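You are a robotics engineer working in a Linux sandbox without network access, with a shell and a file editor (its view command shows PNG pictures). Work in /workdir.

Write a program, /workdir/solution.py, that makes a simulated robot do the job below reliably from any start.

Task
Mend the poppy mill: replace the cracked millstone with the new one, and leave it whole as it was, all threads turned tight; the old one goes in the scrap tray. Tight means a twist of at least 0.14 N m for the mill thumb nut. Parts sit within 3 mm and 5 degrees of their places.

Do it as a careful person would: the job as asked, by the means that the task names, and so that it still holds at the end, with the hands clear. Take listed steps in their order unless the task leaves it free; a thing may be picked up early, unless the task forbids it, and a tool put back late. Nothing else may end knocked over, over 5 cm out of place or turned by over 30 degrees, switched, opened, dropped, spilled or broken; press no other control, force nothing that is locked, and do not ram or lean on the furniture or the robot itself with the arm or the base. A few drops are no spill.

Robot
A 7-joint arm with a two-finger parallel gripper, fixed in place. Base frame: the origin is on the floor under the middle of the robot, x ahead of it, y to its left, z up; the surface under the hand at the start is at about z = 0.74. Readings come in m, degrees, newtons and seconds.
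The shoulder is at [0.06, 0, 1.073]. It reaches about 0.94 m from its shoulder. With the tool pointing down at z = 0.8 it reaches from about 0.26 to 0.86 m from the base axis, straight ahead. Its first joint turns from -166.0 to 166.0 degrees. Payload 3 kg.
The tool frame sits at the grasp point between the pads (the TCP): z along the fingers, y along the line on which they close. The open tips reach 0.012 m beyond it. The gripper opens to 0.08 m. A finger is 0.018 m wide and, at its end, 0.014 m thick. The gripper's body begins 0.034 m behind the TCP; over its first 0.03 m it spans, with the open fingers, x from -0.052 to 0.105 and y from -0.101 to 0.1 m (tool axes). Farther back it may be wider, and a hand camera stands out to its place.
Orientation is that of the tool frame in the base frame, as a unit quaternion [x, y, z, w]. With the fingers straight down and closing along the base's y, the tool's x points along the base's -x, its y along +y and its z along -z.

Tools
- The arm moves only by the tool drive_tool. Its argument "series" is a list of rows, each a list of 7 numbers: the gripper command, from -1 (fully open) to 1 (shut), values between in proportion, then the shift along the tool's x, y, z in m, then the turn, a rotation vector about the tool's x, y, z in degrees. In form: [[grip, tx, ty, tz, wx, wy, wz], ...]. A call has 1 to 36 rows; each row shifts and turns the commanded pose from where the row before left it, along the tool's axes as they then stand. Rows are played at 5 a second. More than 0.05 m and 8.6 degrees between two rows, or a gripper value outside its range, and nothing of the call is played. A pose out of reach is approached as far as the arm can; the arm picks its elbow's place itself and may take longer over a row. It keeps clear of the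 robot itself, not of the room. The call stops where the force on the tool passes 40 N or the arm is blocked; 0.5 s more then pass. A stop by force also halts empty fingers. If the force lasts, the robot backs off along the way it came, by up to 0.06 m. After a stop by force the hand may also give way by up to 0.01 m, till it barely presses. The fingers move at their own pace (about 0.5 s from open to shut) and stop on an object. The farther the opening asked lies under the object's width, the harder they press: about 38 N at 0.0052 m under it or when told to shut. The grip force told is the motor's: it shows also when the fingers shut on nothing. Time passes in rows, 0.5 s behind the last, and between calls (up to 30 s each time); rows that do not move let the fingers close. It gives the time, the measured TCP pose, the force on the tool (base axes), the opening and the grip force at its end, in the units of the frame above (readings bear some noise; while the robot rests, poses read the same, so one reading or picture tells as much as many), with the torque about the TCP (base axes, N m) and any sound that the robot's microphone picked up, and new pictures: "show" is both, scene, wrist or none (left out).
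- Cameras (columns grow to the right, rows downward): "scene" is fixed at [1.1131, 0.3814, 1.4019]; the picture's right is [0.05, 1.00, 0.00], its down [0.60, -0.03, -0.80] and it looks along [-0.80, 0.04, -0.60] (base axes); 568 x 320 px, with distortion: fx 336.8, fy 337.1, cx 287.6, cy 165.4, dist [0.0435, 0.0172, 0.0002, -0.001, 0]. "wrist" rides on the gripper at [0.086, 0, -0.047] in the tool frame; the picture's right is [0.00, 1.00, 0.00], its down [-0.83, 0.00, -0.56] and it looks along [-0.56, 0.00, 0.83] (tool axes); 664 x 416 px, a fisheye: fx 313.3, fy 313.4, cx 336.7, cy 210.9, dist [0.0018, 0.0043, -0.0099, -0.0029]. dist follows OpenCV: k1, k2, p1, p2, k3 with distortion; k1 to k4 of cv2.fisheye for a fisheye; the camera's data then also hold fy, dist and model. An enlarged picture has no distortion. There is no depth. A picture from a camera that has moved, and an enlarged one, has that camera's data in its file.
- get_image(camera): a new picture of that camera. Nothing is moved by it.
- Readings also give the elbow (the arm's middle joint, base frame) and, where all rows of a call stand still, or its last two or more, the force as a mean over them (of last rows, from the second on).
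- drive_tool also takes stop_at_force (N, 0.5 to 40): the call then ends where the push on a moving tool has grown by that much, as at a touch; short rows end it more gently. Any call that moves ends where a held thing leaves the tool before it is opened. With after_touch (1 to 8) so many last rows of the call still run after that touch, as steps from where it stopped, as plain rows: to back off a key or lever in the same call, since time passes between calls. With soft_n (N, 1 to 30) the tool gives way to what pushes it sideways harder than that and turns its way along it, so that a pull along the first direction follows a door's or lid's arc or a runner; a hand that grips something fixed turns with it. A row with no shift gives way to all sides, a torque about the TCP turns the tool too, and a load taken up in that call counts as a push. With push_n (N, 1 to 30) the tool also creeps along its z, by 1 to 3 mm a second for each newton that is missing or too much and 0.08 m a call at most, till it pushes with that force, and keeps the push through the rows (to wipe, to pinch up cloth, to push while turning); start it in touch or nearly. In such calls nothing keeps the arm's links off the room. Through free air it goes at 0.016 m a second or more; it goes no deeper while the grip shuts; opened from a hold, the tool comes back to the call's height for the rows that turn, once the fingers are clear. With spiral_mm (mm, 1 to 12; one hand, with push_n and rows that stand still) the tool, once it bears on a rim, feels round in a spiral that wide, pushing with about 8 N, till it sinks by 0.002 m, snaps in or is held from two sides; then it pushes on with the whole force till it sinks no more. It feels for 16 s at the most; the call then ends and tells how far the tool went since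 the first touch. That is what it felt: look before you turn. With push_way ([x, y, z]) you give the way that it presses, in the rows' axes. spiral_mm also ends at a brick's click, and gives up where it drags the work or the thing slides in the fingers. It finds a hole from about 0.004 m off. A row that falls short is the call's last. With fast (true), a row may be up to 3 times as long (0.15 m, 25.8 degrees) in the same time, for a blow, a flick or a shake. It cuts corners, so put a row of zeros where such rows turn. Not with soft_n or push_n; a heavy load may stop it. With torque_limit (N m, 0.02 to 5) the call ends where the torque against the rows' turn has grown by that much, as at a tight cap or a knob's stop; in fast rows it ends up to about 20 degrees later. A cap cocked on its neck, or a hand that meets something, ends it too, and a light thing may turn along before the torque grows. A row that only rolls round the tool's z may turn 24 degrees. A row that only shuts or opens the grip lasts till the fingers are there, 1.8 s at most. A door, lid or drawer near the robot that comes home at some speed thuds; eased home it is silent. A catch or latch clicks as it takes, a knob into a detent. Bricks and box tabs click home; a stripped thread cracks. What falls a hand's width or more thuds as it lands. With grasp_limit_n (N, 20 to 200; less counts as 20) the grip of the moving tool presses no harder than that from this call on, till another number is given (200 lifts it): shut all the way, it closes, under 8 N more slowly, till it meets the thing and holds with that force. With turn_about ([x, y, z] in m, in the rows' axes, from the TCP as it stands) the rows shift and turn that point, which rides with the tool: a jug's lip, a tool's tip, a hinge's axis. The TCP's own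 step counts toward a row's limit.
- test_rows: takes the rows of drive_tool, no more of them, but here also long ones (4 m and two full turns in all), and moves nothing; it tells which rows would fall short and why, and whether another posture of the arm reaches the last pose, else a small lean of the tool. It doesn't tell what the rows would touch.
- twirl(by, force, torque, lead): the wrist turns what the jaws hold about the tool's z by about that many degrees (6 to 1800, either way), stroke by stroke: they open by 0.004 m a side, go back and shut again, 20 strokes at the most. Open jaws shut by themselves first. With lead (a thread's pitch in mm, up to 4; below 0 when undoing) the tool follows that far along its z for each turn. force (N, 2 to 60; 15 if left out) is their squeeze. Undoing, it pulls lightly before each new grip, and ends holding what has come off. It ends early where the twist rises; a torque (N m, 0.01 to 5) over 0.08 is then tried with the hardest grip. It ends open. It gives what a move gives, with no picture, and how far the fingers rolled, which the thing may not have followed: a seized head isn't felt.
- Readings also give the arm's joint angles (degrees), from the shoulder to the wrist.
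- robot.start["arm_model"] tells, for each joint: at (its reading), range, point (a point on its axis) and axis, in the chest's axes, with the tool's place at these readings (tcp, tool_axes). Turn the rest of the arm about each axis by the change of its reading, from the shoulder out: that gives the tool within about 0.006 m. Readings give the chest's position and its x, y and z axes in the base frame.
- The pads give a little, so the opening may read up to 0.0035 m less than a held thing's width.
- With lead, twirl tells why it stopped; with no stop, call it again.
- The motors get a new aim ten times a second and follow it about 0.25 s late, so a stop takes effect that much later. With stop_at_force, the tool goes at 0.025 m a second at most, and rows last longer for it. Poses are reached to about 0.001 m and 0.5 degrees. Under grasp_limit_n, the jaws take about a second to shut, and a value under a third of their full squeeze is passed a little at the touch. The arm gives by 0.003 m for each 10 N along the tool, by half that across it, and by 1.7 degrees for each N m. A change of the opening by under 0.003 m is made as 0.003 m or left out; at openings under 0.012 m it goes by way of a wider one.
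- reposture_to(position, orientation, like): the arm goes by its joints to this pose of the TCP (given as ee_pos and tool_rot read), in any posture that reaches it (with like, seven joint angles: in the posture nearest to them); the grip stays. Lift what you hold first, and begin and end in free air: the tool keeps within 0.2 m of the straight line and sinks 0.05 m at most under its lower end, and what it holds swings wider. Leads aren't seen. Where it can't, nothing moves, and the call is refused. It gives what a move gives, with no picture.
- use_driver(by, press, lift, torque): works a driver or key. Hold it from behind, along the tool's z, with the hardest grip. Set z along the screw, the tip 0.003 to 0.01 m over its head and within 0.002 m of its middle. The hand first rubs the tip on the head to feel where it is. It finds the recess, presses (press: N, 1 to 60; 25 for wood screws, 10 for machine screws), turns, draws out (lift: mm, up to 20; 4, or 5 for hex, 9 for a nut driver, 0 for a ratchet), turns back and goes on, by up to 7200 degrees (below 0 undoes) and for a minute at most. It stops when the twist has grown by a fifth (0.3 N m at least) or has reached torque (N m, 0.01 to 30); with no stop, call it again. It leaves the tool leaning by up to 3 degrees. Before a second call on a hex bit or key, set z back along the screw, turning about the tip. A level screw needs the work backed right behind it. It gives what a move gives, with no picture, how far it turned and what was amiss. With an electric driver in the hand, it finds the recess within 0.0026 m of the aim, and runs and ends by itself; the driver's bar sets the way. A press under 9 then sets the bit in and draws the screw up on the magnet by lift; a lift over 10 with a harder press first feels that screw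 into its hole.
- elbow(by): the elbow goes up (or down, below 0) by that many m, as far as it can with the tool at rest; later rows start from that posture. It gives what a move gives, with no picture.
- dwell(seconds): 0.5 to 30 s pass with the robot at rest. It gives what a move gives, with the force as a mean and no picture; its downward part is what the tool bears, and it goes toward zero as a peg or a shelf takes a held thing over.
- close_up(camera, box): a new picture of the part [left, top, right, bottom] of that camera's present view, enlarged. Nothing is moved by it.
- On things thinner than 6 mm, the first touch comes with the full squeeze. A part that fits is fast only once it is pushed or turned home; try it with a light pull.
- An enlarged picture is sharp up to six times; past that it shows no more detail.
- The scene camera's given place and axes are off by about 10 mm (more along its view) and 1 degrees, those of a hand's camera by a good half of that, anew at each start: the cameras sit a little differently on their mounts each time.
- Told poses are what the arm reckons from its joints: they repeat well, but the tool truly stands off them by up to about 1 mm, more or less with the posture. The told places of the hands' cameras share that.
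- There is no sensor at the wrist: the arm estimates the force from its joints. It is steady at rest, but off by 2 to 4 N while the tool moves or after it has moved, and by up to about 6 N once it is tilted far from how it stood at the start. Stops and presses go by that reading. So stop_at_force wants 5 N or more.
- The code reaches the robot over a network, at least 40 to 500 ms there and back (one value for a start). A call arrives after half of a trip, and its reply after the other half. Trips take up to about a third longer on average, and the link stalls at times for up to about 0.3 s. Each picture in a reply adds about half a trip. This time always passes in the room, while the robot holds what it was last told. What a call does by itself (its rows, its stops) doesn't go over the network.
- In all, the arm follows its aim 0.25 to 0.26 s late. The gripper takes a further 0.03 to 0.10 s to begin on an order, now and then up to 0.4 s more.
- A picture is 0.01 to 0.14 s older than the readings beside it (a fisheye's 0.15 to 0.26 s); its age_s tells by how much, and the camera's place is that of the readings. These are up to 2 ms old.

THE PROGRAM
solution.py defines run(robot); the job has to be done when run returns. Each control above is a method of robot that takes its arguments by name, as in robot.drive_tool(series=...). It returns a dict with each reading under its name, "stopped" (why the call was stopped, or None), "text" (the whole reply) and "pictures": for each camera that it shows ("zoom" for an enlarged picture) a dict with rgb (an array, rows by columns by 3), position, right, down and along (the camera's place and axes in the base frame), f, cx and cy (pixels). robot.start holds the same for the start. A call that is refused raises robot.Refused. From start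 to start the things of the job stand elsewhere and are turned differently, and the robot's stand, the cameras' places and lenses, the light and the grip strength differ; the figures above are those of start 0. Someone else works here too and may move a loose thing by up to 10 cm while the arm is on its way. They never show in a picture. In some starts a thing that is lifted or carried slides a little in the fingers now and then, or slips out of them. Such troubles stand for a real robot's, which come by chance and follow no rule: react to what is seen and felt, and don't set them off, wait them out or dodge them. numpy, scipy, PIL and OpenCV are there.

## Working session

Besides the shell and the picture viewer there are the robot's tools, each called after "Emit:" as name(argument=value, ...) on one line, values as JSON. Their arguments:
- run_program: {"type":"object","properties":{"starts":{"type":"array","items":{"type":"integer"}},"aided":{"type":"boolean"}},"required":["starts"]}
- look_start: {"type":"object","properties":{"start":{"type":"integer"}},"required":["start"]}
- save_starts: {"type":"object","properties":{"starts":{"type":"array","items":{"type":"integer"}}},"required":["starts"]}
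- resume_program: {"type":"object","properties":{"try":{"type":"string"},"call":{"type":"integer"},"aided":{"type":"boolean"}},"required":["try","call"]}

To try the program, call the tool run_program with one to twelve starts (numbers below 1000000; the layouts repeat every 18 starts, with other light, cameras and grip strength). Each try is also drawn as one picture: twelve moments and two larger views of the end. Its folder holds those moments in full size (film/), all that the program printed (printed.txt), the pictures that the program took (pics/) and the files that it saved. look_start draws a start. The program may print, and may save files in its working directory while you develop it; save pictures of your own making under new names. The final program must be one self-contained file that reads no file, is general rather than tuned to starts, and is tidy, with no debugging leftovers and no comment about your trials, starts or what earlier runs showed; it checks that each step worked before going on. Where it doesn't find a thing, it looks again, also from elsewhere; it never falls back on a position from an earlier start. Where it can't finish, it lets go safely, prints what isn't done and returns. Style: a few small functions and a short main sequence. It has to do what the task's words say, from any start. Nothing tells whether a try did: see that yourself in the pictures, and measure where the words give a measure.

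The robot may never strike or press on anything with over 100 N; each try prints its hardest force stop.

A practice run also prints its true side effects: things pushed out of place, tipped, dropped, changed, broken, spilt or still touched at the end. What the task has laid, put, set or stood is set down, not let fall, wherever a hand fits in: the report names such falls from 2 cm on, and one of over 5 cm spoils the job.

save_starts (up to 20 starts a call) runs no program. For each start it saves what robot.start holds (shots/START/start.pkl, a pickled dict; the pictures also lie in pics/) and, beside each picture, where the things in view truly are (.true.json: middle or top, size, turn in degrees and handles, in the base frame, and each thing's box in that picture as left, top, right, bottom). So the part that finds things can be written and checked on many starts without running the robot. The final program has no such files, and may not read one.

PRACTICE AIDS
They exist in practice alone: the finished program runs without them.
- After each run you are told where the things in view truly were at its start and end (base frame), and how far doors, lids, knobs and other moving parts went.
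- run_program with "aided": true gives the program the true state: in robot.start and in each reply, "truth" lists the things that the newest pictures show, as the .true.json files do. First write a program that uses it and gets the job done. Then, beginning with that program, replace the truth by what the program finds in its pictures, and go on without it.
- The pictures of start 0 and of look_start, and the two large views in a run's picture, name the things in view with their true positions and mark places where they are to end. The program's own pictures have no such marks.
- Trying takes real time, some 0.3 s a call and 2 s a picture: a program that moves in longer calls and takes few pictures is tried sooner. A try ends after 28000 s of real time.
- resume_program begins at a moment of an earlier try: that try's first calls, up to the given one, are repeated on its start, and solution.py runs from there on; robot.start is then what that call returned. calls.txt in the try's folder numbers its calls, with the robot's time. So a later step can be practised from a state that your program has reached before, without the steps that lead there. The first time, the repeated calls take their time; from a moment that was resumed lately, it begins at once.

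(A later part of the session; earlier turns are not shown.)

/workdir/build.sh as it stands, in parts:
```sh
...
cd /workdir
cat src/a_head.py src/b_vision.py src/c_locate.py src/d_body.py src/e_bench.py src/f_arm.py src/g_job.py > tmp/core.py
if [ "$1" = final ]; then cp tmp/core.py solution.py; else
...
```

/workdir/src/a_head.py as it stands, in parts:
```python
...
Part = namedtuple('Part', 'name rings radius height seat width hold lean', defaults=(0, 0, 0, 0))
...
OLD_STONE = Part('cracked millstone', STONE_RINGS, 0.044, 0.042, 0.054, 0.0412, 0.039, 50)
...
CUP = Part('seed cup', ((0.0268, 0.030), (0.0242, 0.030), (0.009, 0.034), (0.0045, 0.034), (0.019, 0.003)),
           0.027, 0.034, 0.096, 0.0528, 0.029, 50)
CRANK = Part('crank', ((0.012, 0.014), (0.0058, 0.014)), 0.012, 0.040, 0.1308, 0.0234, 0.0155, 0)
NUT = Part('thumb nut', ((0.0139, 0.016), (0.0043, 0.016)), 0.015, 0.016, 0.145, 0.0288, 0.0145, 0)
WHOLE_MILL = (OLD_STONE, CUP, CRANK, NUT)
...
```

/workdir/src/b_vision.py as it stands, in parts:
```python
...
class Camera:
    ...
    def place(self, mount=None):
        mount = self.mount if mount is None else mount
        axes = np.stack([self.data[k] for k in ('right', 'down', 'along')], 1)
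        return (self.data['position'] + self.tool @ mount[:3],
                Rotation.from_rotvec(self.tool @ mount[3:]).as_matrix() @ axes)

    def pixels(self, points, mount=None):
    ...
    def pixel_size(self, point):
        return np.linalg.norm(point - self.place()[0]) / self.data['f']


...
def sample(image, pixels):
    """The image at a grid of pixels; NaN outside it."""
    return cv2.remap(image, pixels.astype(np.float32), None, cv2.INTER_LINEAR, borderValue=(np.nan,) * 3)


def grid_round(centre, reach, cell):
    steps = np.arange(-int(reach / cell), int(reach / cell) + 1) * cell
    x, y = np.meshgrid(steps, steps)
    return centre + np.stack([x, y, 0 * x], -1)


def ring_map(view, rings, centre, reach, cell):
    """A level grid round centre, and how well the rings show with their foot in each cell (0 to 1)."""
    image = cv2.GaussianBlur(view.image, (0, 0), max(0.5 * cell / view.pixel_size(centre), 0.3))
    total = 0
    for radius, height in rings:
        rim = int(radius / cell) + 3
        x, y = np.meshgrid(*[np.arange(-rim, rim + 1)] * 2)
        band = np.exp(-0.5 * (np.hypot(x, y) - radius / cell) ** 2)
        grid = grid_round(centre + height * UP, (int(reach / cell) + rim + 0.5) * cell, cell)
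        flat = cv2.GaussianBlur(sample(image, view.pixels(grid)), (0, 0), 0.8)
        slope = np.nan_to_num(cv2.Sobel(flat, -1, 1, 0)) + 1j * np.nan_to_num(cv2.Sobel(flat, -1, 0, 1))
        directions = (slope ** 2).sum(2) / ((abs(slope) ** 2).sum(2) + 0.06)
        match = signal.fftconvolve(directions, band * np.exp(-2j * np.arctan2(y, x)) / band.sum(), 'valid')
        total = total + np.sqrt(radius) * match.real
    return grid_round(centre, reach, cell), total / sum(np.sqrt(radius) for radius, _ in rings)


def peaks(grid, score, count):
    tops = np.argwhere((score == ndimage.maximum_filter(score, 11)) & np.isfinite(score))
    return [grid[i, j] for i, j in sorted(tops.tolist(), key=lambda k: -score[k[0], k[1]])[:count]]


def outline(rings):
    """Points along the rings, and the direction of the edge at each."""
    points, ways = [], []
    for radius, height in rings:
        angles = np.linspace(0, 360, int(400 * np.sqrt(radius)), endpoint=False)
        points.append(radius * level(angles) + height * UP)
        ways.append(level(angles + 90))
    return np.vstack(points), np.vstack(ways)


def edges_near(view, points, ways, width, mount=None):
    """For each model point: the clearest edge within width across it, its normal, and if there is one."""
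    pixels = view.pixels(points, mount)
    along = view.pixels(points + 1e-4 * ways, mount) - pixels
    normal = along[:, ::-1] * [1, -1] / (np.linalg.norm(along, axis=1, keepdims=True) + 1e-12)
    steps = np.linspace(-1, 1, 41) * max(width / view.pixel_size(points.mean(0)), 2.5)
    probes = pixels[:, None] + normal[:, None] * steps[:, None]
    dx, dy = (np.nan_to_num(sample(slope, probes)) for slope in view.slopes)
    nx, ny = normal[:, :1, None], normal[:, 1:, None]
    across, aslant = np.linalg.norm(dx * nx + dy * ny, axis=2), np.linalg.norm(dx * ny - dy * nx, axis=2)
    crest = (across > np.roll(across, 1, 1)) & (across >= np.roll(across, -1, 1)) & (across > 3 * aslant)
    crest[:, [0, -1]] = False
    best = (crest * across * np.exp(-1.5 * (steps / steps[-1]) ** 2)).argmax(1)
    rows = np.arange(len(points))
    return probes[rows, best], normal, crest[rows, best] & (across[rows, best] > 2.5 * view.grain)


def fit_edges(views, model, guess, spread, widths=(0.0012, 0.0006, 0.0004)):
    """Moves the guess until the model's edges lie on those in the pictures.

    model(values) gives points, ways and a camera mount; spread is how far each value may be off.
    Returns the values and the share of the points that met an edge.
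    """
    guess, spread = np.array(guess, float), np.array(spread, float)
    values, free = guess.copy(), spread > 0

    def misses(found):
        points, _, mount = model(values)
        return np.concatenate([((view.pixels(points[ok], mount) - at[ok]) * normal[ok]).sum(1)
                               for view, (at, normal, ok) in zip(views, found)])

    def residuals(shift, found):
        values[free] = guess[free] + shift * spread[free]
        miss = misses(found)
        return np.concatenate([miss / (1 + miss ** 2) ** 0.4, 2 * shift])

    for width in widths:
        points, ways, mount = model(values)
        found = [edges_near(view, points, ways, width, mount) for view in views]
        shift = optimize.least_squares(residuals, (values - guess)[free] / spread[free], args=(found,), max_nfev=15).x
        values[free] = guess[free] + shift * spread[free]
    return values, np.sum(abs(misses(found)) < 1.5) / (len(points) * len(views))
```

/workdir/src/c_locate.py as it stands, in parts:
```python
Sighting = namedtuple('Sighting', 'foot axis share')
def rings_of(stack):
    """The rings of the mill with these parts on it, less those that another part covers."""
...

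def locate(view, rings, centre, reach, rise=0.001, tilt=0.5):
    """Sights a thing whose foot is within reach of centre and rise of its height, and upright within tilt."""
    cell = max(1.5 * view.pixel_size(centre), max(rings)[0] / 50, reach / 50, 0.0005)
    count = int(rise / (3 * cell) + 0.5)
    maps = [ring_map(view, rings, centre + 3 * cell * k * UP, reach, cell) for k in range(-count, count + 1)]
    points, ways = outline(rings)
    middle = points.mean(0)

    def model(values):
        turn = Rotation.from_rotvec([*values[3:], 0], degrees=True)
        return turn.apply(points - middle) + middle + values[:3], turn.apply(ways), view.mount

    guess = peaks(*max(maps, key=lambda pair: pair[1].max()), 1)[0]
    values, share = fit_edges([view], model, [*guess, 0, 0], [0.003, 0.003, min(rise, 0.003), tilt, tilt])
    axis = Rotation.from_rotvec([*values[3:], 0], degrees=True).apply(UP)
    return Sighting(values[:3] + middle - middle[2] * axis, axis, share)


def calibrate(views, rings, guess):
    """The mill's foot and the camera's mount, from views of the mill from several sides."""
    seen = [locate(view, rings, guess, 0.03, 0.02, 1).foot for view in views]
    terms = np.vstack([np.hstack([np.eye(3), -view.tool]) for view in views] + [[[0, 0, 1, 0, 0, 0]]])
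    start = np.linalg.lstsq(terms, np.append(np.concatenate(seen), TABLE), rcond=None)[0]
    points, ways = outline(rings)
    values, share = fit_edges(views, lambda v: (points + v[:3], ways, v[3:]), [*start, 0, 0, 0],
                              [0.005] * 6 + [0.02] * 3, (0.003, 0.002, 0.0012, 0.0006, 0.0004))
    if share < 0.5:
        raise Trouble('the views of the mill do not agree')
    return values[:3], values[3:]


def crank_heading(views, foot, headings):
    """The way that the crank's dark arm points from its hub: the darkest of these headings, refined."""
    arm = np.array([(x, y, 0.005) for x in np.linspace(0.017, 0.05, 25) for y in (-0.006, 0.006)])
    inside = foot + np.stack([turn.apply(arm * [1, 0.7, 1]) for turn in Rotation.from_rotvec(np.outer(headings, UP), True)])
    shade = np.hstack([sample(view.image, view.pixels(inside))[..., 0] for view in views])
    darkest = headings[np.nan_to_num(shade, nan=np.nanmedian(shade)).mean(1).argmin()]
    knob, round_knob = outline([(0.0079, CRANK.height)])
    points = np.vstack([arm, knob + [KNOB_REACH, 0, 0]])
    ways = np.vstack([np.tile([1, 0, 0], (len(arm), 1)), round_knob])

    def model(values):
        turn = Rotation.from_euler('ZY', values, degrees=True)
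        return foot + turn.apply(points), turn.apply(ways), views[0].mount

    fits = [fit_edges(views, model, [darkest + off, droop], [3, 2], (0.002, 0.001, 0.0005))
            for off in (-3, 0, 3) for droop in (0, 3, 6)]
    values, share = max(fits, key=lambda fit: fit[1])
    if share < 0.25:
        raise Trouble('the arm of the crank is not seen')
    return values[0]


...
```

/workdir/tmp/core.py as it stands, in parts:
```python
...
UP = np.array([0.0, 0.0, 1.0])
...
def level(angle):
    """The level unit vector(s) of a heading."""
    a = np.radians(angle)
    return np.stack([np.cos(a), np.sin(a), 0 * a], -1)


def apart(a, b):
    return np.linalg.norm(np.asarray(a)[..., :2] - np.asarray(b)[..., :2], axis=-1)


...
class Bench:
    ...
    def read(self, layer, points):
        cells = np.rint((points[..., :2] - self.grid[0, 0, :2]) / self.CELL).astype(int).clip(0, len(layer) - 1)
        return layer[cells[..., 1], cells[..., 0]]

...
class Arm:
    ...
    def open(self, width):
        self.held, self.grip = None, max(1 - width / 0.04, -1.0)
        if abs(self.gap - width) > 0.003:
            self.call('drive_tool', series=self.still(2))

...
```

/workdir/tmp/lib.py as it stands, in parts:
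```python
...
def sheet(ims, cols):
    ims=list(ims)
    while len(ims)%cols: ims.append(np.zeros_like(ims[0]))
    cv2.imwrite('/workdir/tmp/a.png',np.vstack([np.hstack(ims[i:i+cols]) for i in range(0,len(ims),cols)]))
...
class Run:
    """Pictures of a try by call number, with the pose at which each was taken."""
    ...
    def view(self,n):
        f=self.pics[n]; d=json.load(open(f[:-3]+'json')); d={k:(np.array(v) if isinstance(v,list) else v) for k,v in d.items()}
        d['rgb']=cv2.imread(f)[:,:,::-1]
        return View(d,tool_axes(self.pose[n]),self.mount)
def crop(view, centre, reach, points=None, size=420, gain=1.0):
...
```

View /workdir/tmp/a.png

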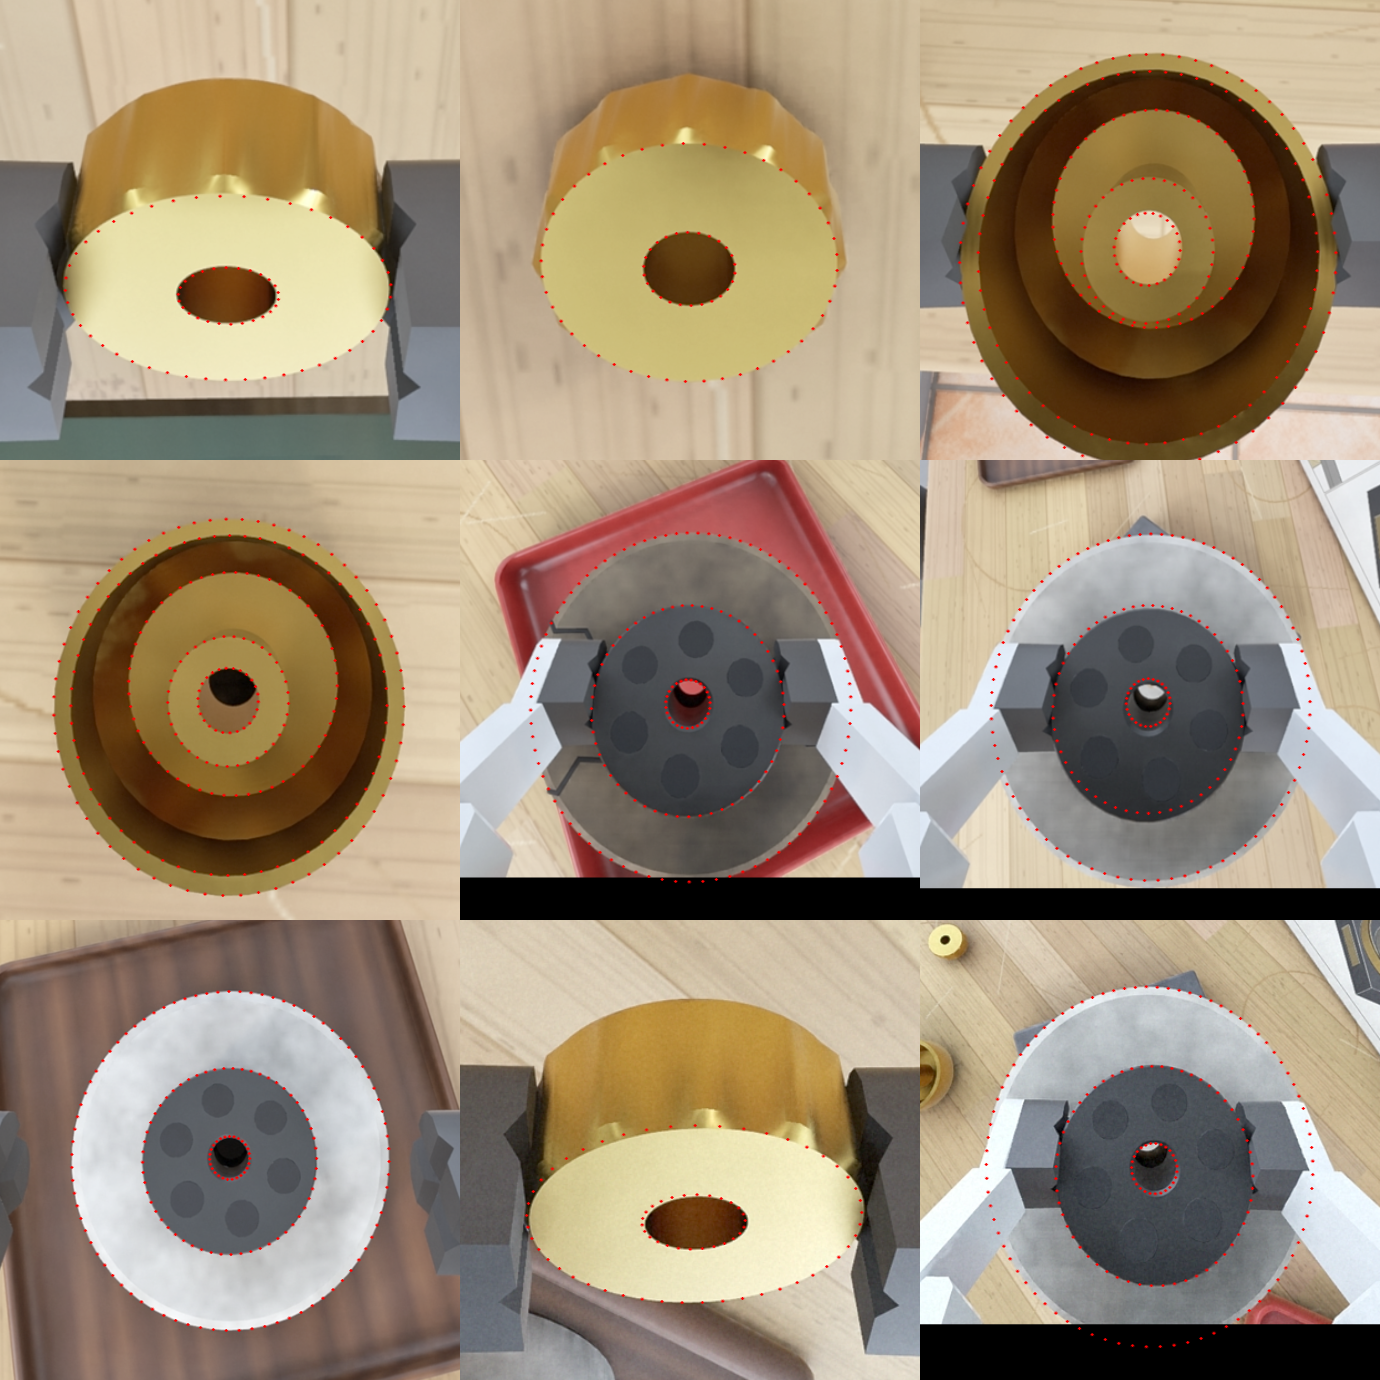

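```bash
cd /workdir && python - <<'EOF'
import re
p='src/b_vision.py'; s=open(p).read()
old=s[s.index('def ring_map('):s.index('def peaks(')]
new='''def in_sight(points, rings, eye):
    """Which points the eye sees past the walls that stand under the rings; all is given from their foot."""
    way = eye - points
    nearest = -(points * way)[..., :2].sum(-1) / (way[..., :2] ** 2).sum(-1)
    seen = True
    for radius, height in rings:
        under = np.maximum(height - points[..., 2], 0) / way[..., 2]
        inside = [apart(points + way * t[..., None], UP) < radius - 2e-4
                  for t in (0 * under, np.clip(nearest, 0, under), under)]
        seen &= np.any(inside, 0) == np.all(inside, 0)
    return seen


def ring_map(view, rings, centre, reach, cell):
    """A level grid round centre, and how well the rings show with their foot in each cell (0 to 1)."""
    image = cv2.GaussianBlur(view.image, (0, 0), max(0.5 * cell / view.pixel_size(centre), 0.3))
    total, weight = 0, 0
    for radius, height in rings:
        rim = int(radius / cell) + 3
        x, y = np.meshgrid(*[np.arange(-rim, rim + 1)] * 2)
        seen = in_sight(radius * level(np.degrees(np.arctan2(-y, -x))) + height * UP, rings, view.place()[0] - centre)
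        band = seen * np.exp(-0.5 * (np.hypot(x, y) - radius / cell) ** 2) / np.sqrt(radius)
        grid = grid_round(centre + height * UP, (int(reach / cell) + rim + 0.5) * cell, cell)
        flat = cv2.GaussianBlur(sample(image, view.pixels(grid)), (0, 0), 0.8)
        slope = np.nan_to_num(cv2.Sobel(flat, -1, 1, 0)) + 1j * np.nan_to_num(cv2.Sobel(flat, -1, 0, 1))
        directions = (slope ** 2).sum(2) / ((abs(slope) ** 2).sum(2) + 0.06)
        total = total + signal.fftconvolve(directions, band * np.exp(-2j * np.arctan2(y, x)), 'valid').real
        weight += band.sum()
    return grid_round(centre, reach, cell), total / weight


'''
s=s.replace(old,new)
old=s[s.index('def outline('):s.index('def edges_near(')]
new='''def outline(rings, eye):
    """The points along the rings that an eye there sees, and the direction of the edge at each."""
    points, ways = [], []
    for radius, height in rings:
        angles = np.linspace(0, 360, int(400 * np.sqrt(radius)), endpoint=False)
        points += list(radius * level(angles) + height * UP)
        ways += list(level(angles + 90))
    seen = in_sight(np.array(points), rings, eye)
    return np.array(points)[seen], np.array(ways)[seen]


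'''
s=s.replace(old,new)
open(p,'w').write(s)
EOF
cat > tmp/t23.py <<'EOF'
exec(open('/workdir/tmp/lib.py').read())
# free dimension fit on standing parts (pose known upright)
def dims(items, rings, spread):
    out=[]
    for name,n,z in items:
        R=Run(name); v=R.view(n); f=R.loc[n][0]['foot'].copy(); 
        eye=v.place()[0]-f
        angs=[np.linspace(0,360,60,endpoint=False) for r in rings]
        masks=[in_sight(r*level(a)+h*UP,rings,eye) for (r,h),a in zip(rings,angs)]
        def model(x):
            P=np.vstack([(x[3+2*k]*level(a)+x[4+2*k]*UP)[m] for k,(a,m) in enumerate(zip(angs,masks))])
            W=np.vstack([level(a+90)[m] for a,m in zip(angs,masks)])
            return P+x[:3],W,v.mount
        x,sh=fit_edges([v],model,[*f,*np.ravel(rings)],[0.003,0.003,0.003,*spread],(0.0008,0.0005,0.0003,0.0003))
        print(name,n,np.round(x[:3],4),np.round(x[3:]*1000,2),round(sh,2),'eye',np.round(eye,3))
        out.append(crop(v,f+0.01*UP,0.022,model(x)[0],gain=1.8))
    return out
np.set_printoptions(precision=4)
e=0.0005
ims=dims([('009_start0',116,0),('009_start0',238,0),('009_start1',98,0),('009_start1',206,0),('009_start0',251,0),('009_start1',218,0)],
   [(0.0114,0.014),(0.0058,0.014),(0.0044,0.0127),(0.012,0.0005)],[e,0,e,0,e,e,0,e])
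ims+=dims([('009_start0',60,0),('009_start0',52,0),('009_start1',62,0)],[(0.0139,0.016),(0.0043,0.016),(0.0115,0.0)],[0,0,e,0,2*e,0])
sheet(ims,3)
EOF
python tmp/t23.py
```

```text
009_start0 116 [0.4355 0.3518 0.7402] [11.63 14.    5.68 14.    4.43 12.75 12.    0.17] 0.85 eye [ 0.03  -0.078  0.115]
009_start0 238 [0.4358 0.3516 0.7399] [11.63 14.    5.68 14.    4.42 12.71 12.    0.16] 0.81 eye [ 0.009 -0.078  0.121]
009_start1 98 [0.0183 0.4575 0.7393] [11.58 14.    5.66 14.    4.43 12.75 12.    0.27] 0.84 eye [-0.045 -0.072  0.11 ]
009_start1 206 [0.0186 0.4574 0.7392] [11.61 14.    5.68 14.    4.43 12.73 12.    0.23] 0.77 eye [-0.077 -0.027  0.118]
009_start0 251 [0.2576 0.4578 0.9215] [11.53 14.    5.65 14.    4.41 12.77 12.    0.37] 0.89 eye [-0.076  0.026  0.062]
009_start1 218 [0.3636 0.5026 0.9204] [11.63 14.    5.7  14.    4.42 12.79 12.    0.21] 0.77 eye [-0.082  0.02   0.058]
009_start0 60 [-0.0821  0.521   0.741 ] [13.9  16.    4.27 16.   11.5   0.  ] 0.81 eye [ 0.078 -0.005  0.121]
009_start0 52 [-0.0807  0.5211  0.7925] [13.9  16.    4.22 16.   11.5   0.  ] 0.91 eye [ 0.078 -0.005  0.063]
009_start1 62 [0.1631 0.4627 0.791 ] [13.9  16.    4.23 16.   11.5   0.  ] 0.94 eye [ 0.065 -0.048  0.059]
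```

View /workdir/tmp/a.png

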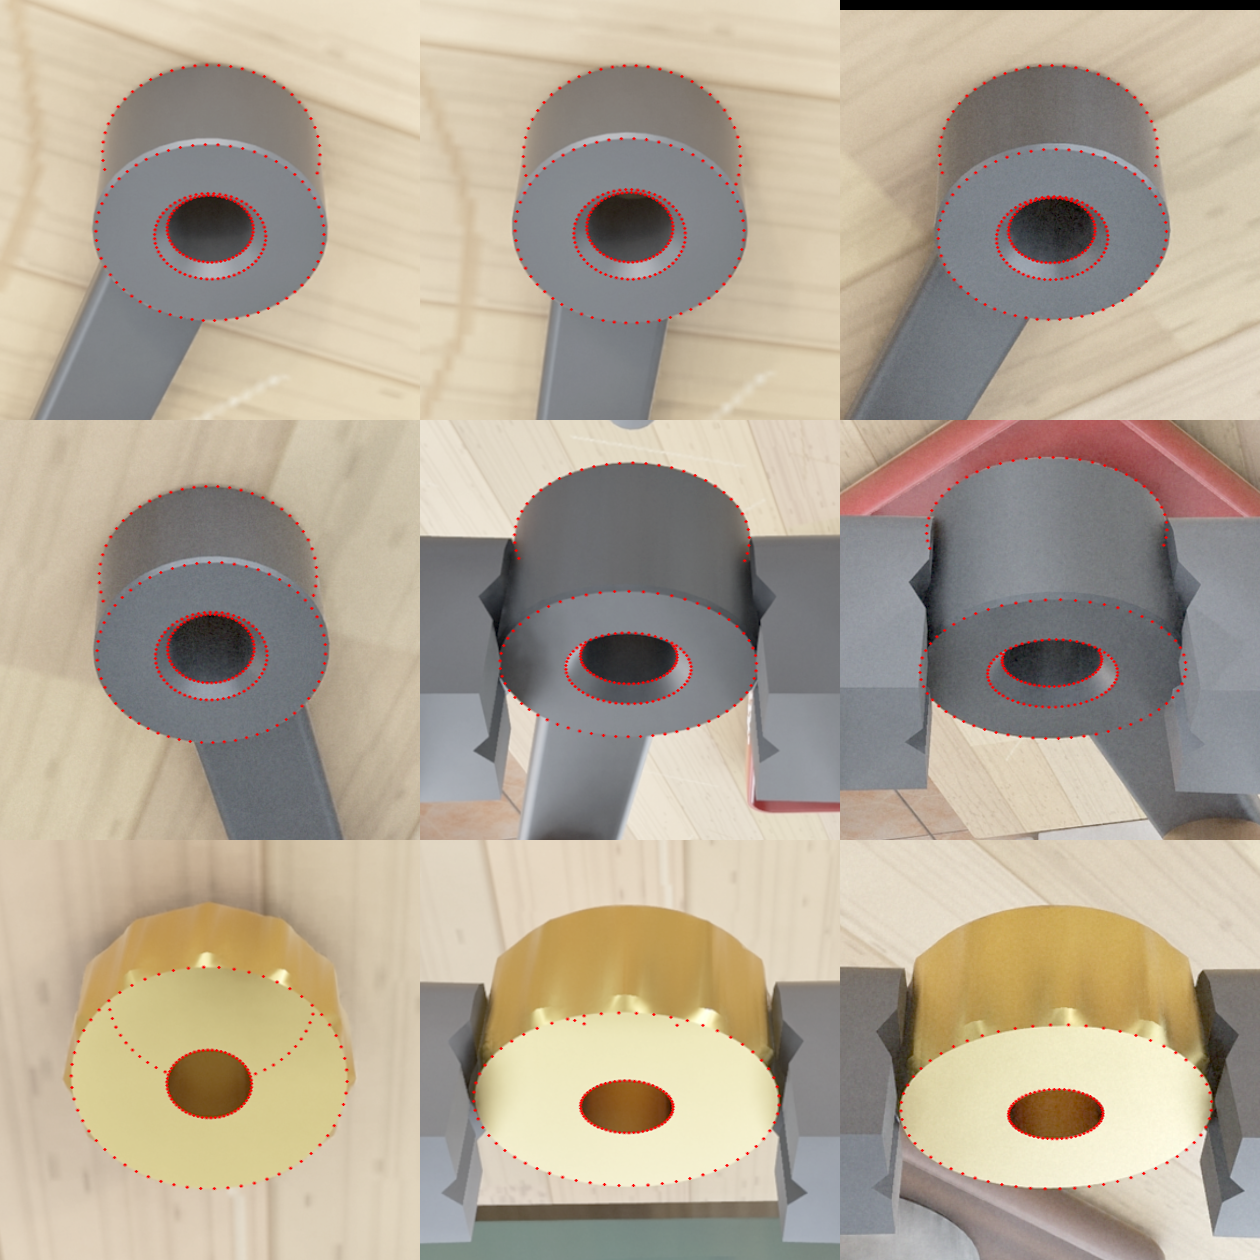

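```bash
cd /workdir && python - <<'EOF'
p='src/c_locate.py'; s=open(p).read()
old=s[s.index('def locate('):s.index('def calibrate(')]
new='''def locate(view, rings, centre, reach, rise, tilt):
    """Sights a thing whose foot is within reach of centre and rise of its height, and upright within tilt."""
    cell = max(1.5 * view.pixel_size(centre), max(rings)[0] / 50, reach / 50, 0.0005)
    count = int(rise / (3 * cell) + 0.5)
    maps = [ring_map(view, rings, centre + 3 * cell * k * UP, reach, cell) for k in range(-count, count + 1)]
    maps.sort(key=lambda pair: -pair[1].max())

    def sighting(guess):
        points, ways = outline(rings, view.place()[0] - guess)
        middle = points.mean(0)

        def model(values):
            turn = Rotation.from_rotvec([*values[3:], 0], degrees=True)
            return turn.apply(points - middle) + middle + values[:3], turn.apply(ways), view.mount

        values, share = fit_edges([view], model, [*guess, 0, 0], [0.003, 0.003, min(rise, 0.003), tilt, tilt])
        turn = Rotation.from_rotvec([*values[3:], 0], degrees=True)
        return Sighting(values[:3] + middle - turn.apply(middle), turn.apply(UP), share)

    guesses = [centre] + [peaks(*pair, 1)[0] for pair in maps[:3]]
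    return max(map(sighting, guesses), key=lambda seen: seen.share)


'''
s=s.replace(old,new)
s=s.replace("points, ways = outline(rings)\n    values, share = fit_edges(views, lambda","points, ways = outline(rings, 10 * UP)\n    values, share = fit_edges(views, lambda")
s=s.replace("outline([(0.0079, CRANK.height)])","outline([(0.0079, CRANK.height)], UP)")
open(p,'w').write(s)
p='src/b_vision.py'; s=open(p).read()
s=s.replace("widths=(0.0012, 0.0006, 0.0004)","widths=(0.002, 0.0012, 0.0006, 0.0004)")
open(p,'w').write(s)
p='src/a_head.py'; s=open(p).read()
s=s.replace("CRANK = Part('crank', ((0.012, 0.014), (0.0058, 0.014)), 0.012,","CRANK = Part('crank', ((0.0116, 0.014), (0.0057, 0.014), (0.0044, 0.0127), (0.012, 0.0003)),\n             0.012,")
open(p,'w').write(s)
EOF
cat > tmp/t24.py <<'EOF'
exec(open('/workdir/tmp/lib.py').read())
np.set_printoptions(precision=4)
P={(2,0.0139):NUT,(2,0.012):CRANK,(5,0.0268):CUP,(3,0.0439):OLD_STONE}
M={8:WHOLE_MILL,9:[OLD_STONE,CUP],6:[OLD_STONE],3:[]}
for name in sys.argv[1:]:
    R=Run(name); print(name,R.mill)
    for n,ls in R.loc.items():
        if n<40 or len(ls)>1: continue
        l=ls[0]; v=R.view(n); t=time.time()
        if l['r']>0.06:
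            rings=rings_of(M[l['n']]); s=locate(v,rings,l['near'],l['reach'],0.001,0.1); ref=R.mill; nm='mill%d'%l['n']
        else:
            p=P[l['n'],l['r']]; nm=p.name
            rise,tilt={0.004:(0.012,4),0.01:(0.008,4)}.get(l['reach'],(0.003,0.5))
            s=locate(v,p.rings,l['near'],l['reach'],rise,tilt); ref=l['near']
        print(n,nm.ljust(18),l['reach'],'old',np.round((l['foot']-ref)*1000,1),l['share'],'new',np.round((s.foot-ref)*1000,1),np.round(np.degrees(s.axis[:2]),1),round(s.share,2),'%.1fs'%(time.time()-t))
EOF
python tmp/t24.py 009_start0 009_start1 | awk '!/old.* 0\.[01][0-9]* new/ || NR%3==0'
```

```text
009_start0 [0.2588 0.4568 0.7405]
52 thumb nut          0.01 old [ 0.5  0.  -3.3] 0.95 new [ 0.5  0.1 -3.3] [0.6 0.3] 0.95 0.2s
60 thumb nut          0.012 old [ 0.2 -0.1 -1. ] 0.93 new [ 0.2 -0.1 -1. ] [ 0. -0.] 0.95 0.1s
67 mill9              0.012 old [-3.5  1.6 -0.1] 0.3 new [-0.   0.1 -0.2] [0.1 0. ] 0.74 0.1s
69 mill9              0.015 old [-3.6  1.3 -0.2] 0.33 new [-0.   0.  -0.2] [0.1 0. ] 0.73 0.1s
70 mill9              0.015 old [131.3   6.7  -0.4] 0.08 new [129.    6.6  -0.1] [ 0. -0.] 0.07 0.2s
76 mill9              0.012 old [-0.7  0.1 -0.1] 0.68 new [-0.7  0.1 -0. ] [0.1 0. ] 0.78 0.1s
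77 crank              0.004 old [ 2.3 -0.1 -2.1] 0.59 new [0.5 0.1 2.4] [ 2.1 -2.6] 0.54 0.4s
81 mill9              0.012 old [-0.5  0.2  0.2] 0.35 new [ 0.   0.1 -0.1] [0. 0.] 0.74 0.1s
83 mill9              0.015 old [-0.3  0.1 -0.2] 0.37 new [-0.1  0.1 -0.1] [0. 0.] 0.73 0.1s
86 mill9              0.015 old [  85.4 -144.    -0.2] 0.09 new [  82.2 -144.8   -0.3] [ 0. -0.] 0.09 0.1s
90 mill9              0.012 old [0.  0.1 0.2] 0.68 new [0.  0.1 0.3] [0.1 0. ] 0.79 0.1s
91 crank              0.004 old [ 3.3 -0.4 -3.9] 0.47 new [-0.5  0.3  4. ] [ 2.  -2.2] 0.57 0.4s
95 mill9              0.012 old [ 0.   0.2 -0.1] 0.57 new [0.1 0.2 0. ] [0. 0.] 0.73 0.1s
96 crank              0.004 old [-0.2  0.2  5.5] 0.48 new [-0.5  0.3  7.2] [ 1.6 -2.6] 0.37 0.4s
111 crank              0.01 old [-2.   5.4 -3.8] 0.62 new [-0.4  1.  -1.1] [-0.8  4.8] 0.75 0.3s
116 crank              0.012 old [ 1.5 -4.7 -2.1] 0.68 new [ 1.5 -4.8 -1.5] [0.  0.1] 0.84 0.2s
124 mill6              0.012 old [ 0.   0.4 -0.4] 0.78 new [ 0.   0.4 -0.4] [ 0. -0.] 0.79 0.1s
125 seed cup           0.004 old [ 0.3  0.  -0.1] 0.94 new [ 0.2 -0.  -0.1] [-0.1  0. ] 0.94 0.6s
139 seed cup           0.01 old [ 0.1 -0.9  0. ] 0.96 new [ 0.1 -0.9  0. ] [0.4 0.5] 0.96 0.5s
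147 seed cup           0.012 old [-0.1  0.1 -1.4] 1.0 new [-0.   0.1 -1.3] [0.1 0. ] 1.0 0.3s
154 mill3              0.012 old [ 0.1  0.4 -0.3] 0.98 new [ 0.1  0.4 -0.3] [ 0.  -0.1] 0.98 0.1s
155 cracked millstone  0.004 old [ 0.2 -0.1 -0.8] 0.84 new [ 0.1 -0.1 -0.8] [-0.3  0.2] 0.84 0.3s
167 cracked millstone  0.01 old [ 0.2 -0.4  0.2] 0.72 new [ 0.2 -0.4  0.3] [-0.2  0.2] 0.74 0.3s
175 cracked millstone  0.012 old [-0.2  0.3  1.7] 0.89 new [-0.2  0.3  1.7] [-0.1  0.2] 0.89 0.2s
181 cracked millstone  0.012 old [-1.   1.1  2. ] 0.86 new [-1.1  1.1  2. ] [ 0.1 -0. ] 0.87 0.2s
193 mill3              0.012 old [ 0.   0.5 -0.2] 0.71 new [ 0.   0.5 -0.2] [0. 0.] 0.73 0.1s
195 cracked millstone  0.01 old [-0.6  0.1 -2.9] 0.61 new [ 0.  -0.  -1.4] [0.3 0.2] 0.74 0.2s
202 mill3              0.012 old [ 0.4  0.7 -0.1] 0.93 new [ 0.1  0.6 -0. ] [ 0.1 -0. ] 0.97 0.1s
203 cracked millstone  0.004 old [0.  0.2 2.3] 0.87 new [0.  0.2 2.4] [0.1 0.1] 0.87 0.3s
210 seed cup           0.012 old [-0.2  0.1 -1.3] 0.99 new [-0.2  0.1 -1.2] [0.  0.1] 0.99 0.3s
220 mill6              0.012 old [ 0.6  0.3 -0.5] 0.75 new [ 0.8  0.4 -0.4] [0.1 0. ] 0.79 0.1s
222 seed cup           0.01 old [ 0.1  0.6 -0.7] 0.95 new [ 0.1  0.6 -0.6] [0.  0.1] 0.95 0.5s
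230 mill6              0.012 old [-0.2  0.1 -0.3] 0.79 new [-0.1  0.4 -0.2] [0.  0.1] 0.76 0.1s
231 seed cup           0.004 old [ 0.9 -0.2  0.9] 0.94 new [ 0.8 -0.2  1. ] [0.  0.1] 0.94 0.6s
238 crank              0.012 old [ 0.2  0.  -2.6] 0.64 new [ 0.2 -0.3 -1.8] [0.  0.1] 0.84 0.2s
250 mill9              0.012 old [-0.3  0.1 -0.2] 0.66 new [-0.1  0.1  0. ] [ 0.1 -0. ] 0.83 0.1s
251 crank              0.01 old [ 1.7 -0.5 -1.2] 0.79 new [-0.5  0.3  0.2] [ 0.1 -0.6] 0.85 0.3s
261 mill9              0.012 old [-0.9  0.2 -0.1] 0.37 new [-0.1  0.1  0.1] [ 0.1 -0. ] 0.74 0.2s
263 mill9              0.015 old [-1.2  0.4  0.1] 0.37 new [-0.1  0.2  0. ] [ 0.1 -0. ] 0.74 0.2s
264 mill9              0.015 old [-107.2  -81.1   -0.4] 0.1 new [-107.3  -81.6   -0.1] [-0.  0.] 0.08 0.1s
009_start1 [0.363  0.5038 0.7395]
44 mill8              0.012 old [-0.2  0.1  0.1] 0.57 new [-0.1  0.1 -0. ] [-0.  0.] 0.81 0.1s
45 thumb nut          0.004 old [-0.1  0.1  0. ] 0.92 new [-0.1  0.1  0. ] [0.  0.2] 0.95 0.2s
62 thumb nut          0.01 old [ 0.5 -0.2 -2.2] 0.97 new [ 0.5 -0.2 -2.2] [-0.9 -0.3] 0.97 0.2s
70 thumb nut          0.012 old [ 0.  -0.1 -1.9] 0.97 new [ 0.1 -0.1 -1.7] [0.  0.1] 0.97 0.1s
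77 mill9              0.012 old [0.1 0.  0.1] 0.58 new [ 0.1 -0.   0.2] [-0.  0.] 0.73 0.1s
78 crank              0.004 old [ 1.4  0.8 -2.3] 0.49 new [-0.4  0.2  0.2] [ 5.6 -0.1] 0.52 0.4s
90 crank              0.01 old [ 4.2  6.4 -1. ] 0.59 new [0.3 0.2 2.6] [3.4 4.3] 0.78 0.3s
98 crank              0.012 old [-4.1 -6.5 -3.3] 0.64 new [-4.2 -6.5 -2.7] [0.1 0.1] 0.83 0.2s
105 mill6              0.012 old [-0.5 -0.3 -0.3] 0.79 new [-0.5 -0.3 -0.3] [0.1 0.1] 0.8 0.1s
106 seed cup           0.004 old [0.2 0.2 0.1] 0.92 new [0.2 0.2 0.2] [-0.1  0.3] 0.92 0.6s
120 seed cup           0.01 old [-0.3 -0.6 -0.6] 0.84 new [-0.3 -0.7 -0.6] [ 0.3 -0. ] 0.86 0.5s
124 seed cup           0.012 old [ 0.2 -0.6 -2.2] 1.0 new [ 0.2 -0.6 -2.2] [0.1 0.3] 1.0 0.3s
131 mill3              0.012 old [-0.5 -0.4  0. ] 0.93 new [-0.6 -0.2  0.1] [0.1 0.1] 0.99 0.1s
132 cracked millstone  0.004 old [-0.1  0.2 -0.5] 0.84 new [-0.1  0.2 -0.5] [0.7 0.3] 0.83 0.3s
143 cracked millstone  0.01 old [-0.5 -0.2 -1.1] 0.66 new [-0.5 -0.2 -1.1] [ 0.3 -0.2] 0.68 0.3s
150 cracked millstone  0.012 old [ 0.2 -0.3  0.7] 0.88 new [ 0.2 -0.3  0.7] [0.6 0.3] 0.88 0.2s
155 cracked millstone  0.012 old [-2.6  4.   0.9] 0.92 new [-2.5  4.1  0.9] [0.3 0.2] 0.92 0.2s
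163 mill3              0.012 old [-0.8  0.2  0.3] 0.82 new [-0.7  0.3  0.3] [0.1 0.1] 0.82 0.1s
165 cracked millstone  0.01 old [-0.1 -0.2  0.2] 0.67 new [-0.1 -0.2  0.2] [-0.3  0.1] 0.68 0.3s
173 mill3              0.012 old [-0.6 -0.4 -0.1] 0.93 new [-0.6 -0.5 -0. ] [0.1 0.1] 0.98 0.1s
174 cracked millstone  0.004 old [-0.6 -0.1  0.5] 0.87 new [-0.6 -0.2  0.5] [0.4 0.2] 0.87 0.3s
180 seed cup           0.012 old [ 0.2  0.1 -2. ] 1.0 new [ 0.2  0.1 -2. ] [0.1 0.3] 1.0 0.3s
189 mill6              0.012 old [-0.1  0.2  0.4] 0.82 new [-0.1  0.1  0.3] [-0. -0.] 0.85 0.1s
191 seed cup           0.01 old [ 0.   0.5 -0.6] 0.82 new [-0.   0.5 -0.6] [0.1 0.3] 0.83 0.5s
199 mill6              0.012 old [-0.2 -0.2  0.1] 0.77 new [-0.6 -0.2  0.2] [-0.1 -0. ] 0.77 0.1s
200 seed cup           0.004 old [0.2 0.4 0.3] 0.93 new [0.2 0.4 0.4] [0.1 0.3] 0.93 0.6s
206 crank              0.012 old [ 0.2 -0.1 -3.2] 0.62 new [ 0.  -0.2 -2.5] [0.  0.1] 0.75 0.2s
217 mill9              0.012 old [-0.4 -0.4  0.4] 0.64 new [-0.3 -0.2  0.4] [0.1 0.2] 0.83 0.1s
218 crank              0.01 old [ 2.4 -0.9  0.2] 0.68 new [ 0.2 -0.4  1.5] [-0.   0.1] 0.76 0.3s
228 mill9              0.012 old [-2.2  0.   1.1] 0.34 new [-0.2 -0.  -0. ] [0.1 0.1] 0.7 0.2s
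230 mill9              0.015 old [-2.1  0.   1.1] 0.35 new [-0.2 -0.   0.1] [0.1 0.2] 0.71 0.2s
232 mill9              0.015 old [  85.4 -129.3    0.4] 0.1 new [  84.5 -127.3    0.1] [ 0. -0.] 0.09 0.1s
```

```bash
cd /workdir && python - <<'EOF'
p='src/c_locate.py'; s=open(p).read()
s=s.replace("""        points, ways = outline(rings, view.place()[0] - guess)
""","""        points, ways = outline(rings, view.place()[0] - guess[:3])
""")
s=s.replace("""fit_edges([view], model, [*guess, 0, 0], [0.003, 0.003, min(rise, 0.003), tilt, tilt])""",
"""fit_edges([view], model, guess, [*np.minimum([reach, reach, rise], 0.003), tilt, tilt])""")
s=s.replace("""    guesses = [centre] + [peaks(*pair, 1)[0] for pair in maps[:3]]
""","""    guesses = [[*spot, 0, 0] for spot in [centre] + [peaks(*pair, 1)[0] for pair in maps[:3]]]
    guesses += [[*centre, *way[:2]] for way in tilt * level(np.arange(0, 360, 60)) if tilt > 2]
""")
open(p,'w').write(s)
EOF
sed -i 's/{0.004:(0.012,4),0.01:(0.008,4)}/{0.004:(0.012,6),0.01:(0.008,6)}/; s/s=locate(v,p.rings,l\[.near.\],l\[.reach.\],rise,tilt)/s=locate(v,p.rings,l["near"] if l["reach"]!=0.004 else R.mill+p.seat*UP,l["reach"] if l["reach"]!=0.004 else 0.001,rise,tilt)/' tmp/t24.py
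python tmp/t24.py 009_start0 009_start1 | grep -E "0.004 |crank"
```

```text
77 crank              0.004 old [ 2.3 -0.1 -2.1] 0.59 new [0.5 0.1 2.5] [ 2.2 -2.6] 0.55 0.6s
91 crank              0.004 old [ 3.3 -0.4 -3.9] 0.47 new [-0.6  0.3  4.2] [ 2.  -2.4] 0.55 0.6s
96 crank              0.004 old [-0.2  0.2  5.5] 0.48 new [-0.6  0.3  7.5] [ 1.5 -2.5] 0.41 0.6s
111 crank              0.01 old [-2.   5.4 -3.8] 0.62 new [-0.5  1.1 -1.2] [-0.8  4.7] 0.75 0.4s
116 crank              0.012 old [ 1.5 -4.7 -2.1] 0.68 new [ 1.5 -4.8 -1.5] [0.  0.1] 0.84 0.2s
125 seed cup           0.004 old [ 0.3  0.  -0.1] 0.94 new [ 0.2 -0.  -0.1] [-0.1  0. ] 0.95 0.8s
155 cracked millstone  0.004 old [ 0.2 -0.1 -0.8] 0.84 new [ 0.1 -0.1 -0.8] [-0.3  0.2] 0.84 0.5s
203 cracked millstone  0.004 old [0.  0.2 2.3] 0.87 new [0.  0.2 2.4] [0.1 0.1] 0.87 0.4s
231 seed cup           0.004 old [ 0.9 -0.2  0.9] 0.94 new [ 0.8 -0.2  1. ] [0.  0.1] 0.94 0.8s
238 crank              0.012 old [ 0.2  0.  -2.6] 0.64 new [ 0.2 -0.3 -1.8] [0.  0.1] 0.84 0.2s
251 crank              0.01 old [ 1.7 -0.5 -1.2] 0.79 new [-0.5  0.3  0.2] [ 0.1 -0.6] 0.85 0.5s
45 thumb nut          0.004 old [-0.1  0.1  0. ] 0.92 new [ 0.   0.1 -0.1] [-0.1  0.1] 0.93 0.4s
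78 crank              0.004 old [ 1.4  0.8 -2.3] 0.49 new [-0.4  0.2  0.1] [ 5.6 -0.1] 0.5 0.6s
90 crank              0.01 old [ 4.2  6.4 -1. ] 0.59 new [0.3 0.2 2.6] [3.4 4.3] 0.78 0.5s
98 crank              0.012 old [-4.1 -6.5 -3.3] 0.64 new [-4.2 -6.5 -2.7] [0.1 0.1] 0.83 0.2s
106 seed cup           0.004 old [0.2 0.2 0.1] 0.92 new [0.2 0.2 0.1] [-0.1  0.3] 0.92 0.8s
132 cracked millstone  0.004 old [-0.1  0.2 -0.5] 0.84 new [-0.1  0.2 -0.5] [0.7 0.3] 0.83 0.5s
174 cracked millstone  0.004 old [-0.6 -0.1  0.5] 0.87 new [-0.6 -0.2  0.5] [0.4 0.2] 0.87 0.5s
200 seed cup           0.004 old [0.2 0.4 0.3] 0.93 new [0.2 0.4 0.4] [0.1 0.3] 0.93 0.8s
206 crank              0.012 old [ 0.2 -0.1 -3.2] 0.62 new [ 0.  -0.2 -2.5] [0.  0.1] 0.75 0.2s
218 crank              0.01 old [ 2.4 -0.9  0.2] 0.68 new [ 0.1 -0.4  1.5] [-0.   0.1] 0.76 0.5s
```

```bash
cd /workdir && cat > tmp/t25.py <<'EOF'
exec(open('/workdir/tmp/lib.py').read())
ims=[]
def pts(v,s,rings):
    P=outline(rings,v.place()[0]-s.foot)[0]; r=Rotation.align_vectors([s.axis],[UP])[0]; return r.apply(P)+s.foot
for name,ns in (('009_start0',(77,96)),('009_start1',(78,))):
    R=Run(name)
    for n in ns:
        v=R.view(n)
        for rings in (CRANK.rings,[CRANK.rings[0],CRANK.rings[3]]):
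            s=locate(v,rings,R.mill+CRANK.seat*UP,0.001,0.012,6); print(n,np.round((s.foot-R.mill-CRANK.seat*UP)*1e3,1),np.round(np.degrees(s.axis[:2]),1),round(s.share,2))
            ims.append(crop(v,s.foot+0.012*UP,0.02,pts(v,s,rings),gain=1.5,size=400))
sheet(ims[0::2]+ims[1::2],3)
EOF
python tmp/t25.py
```

```text
77 [-0.2  0.2  2.5] [ 2.2 -2.6] 0.55
77 [-0.1  0.2  2.3] [ 1.9 -2.3] 0.78
96 [-0.6  0.5  1.5] [ 1.5 -2.5] 0.41
96 [-0.5  0.5  1.1] [ 1.6 -2.6] 0.58
78 [-0.3  0.2  0.1] [ 5.6 -0.1] 0.5
78 [-0.3  0.2  0.1] [ 5.5 -0.1] 0.67
```

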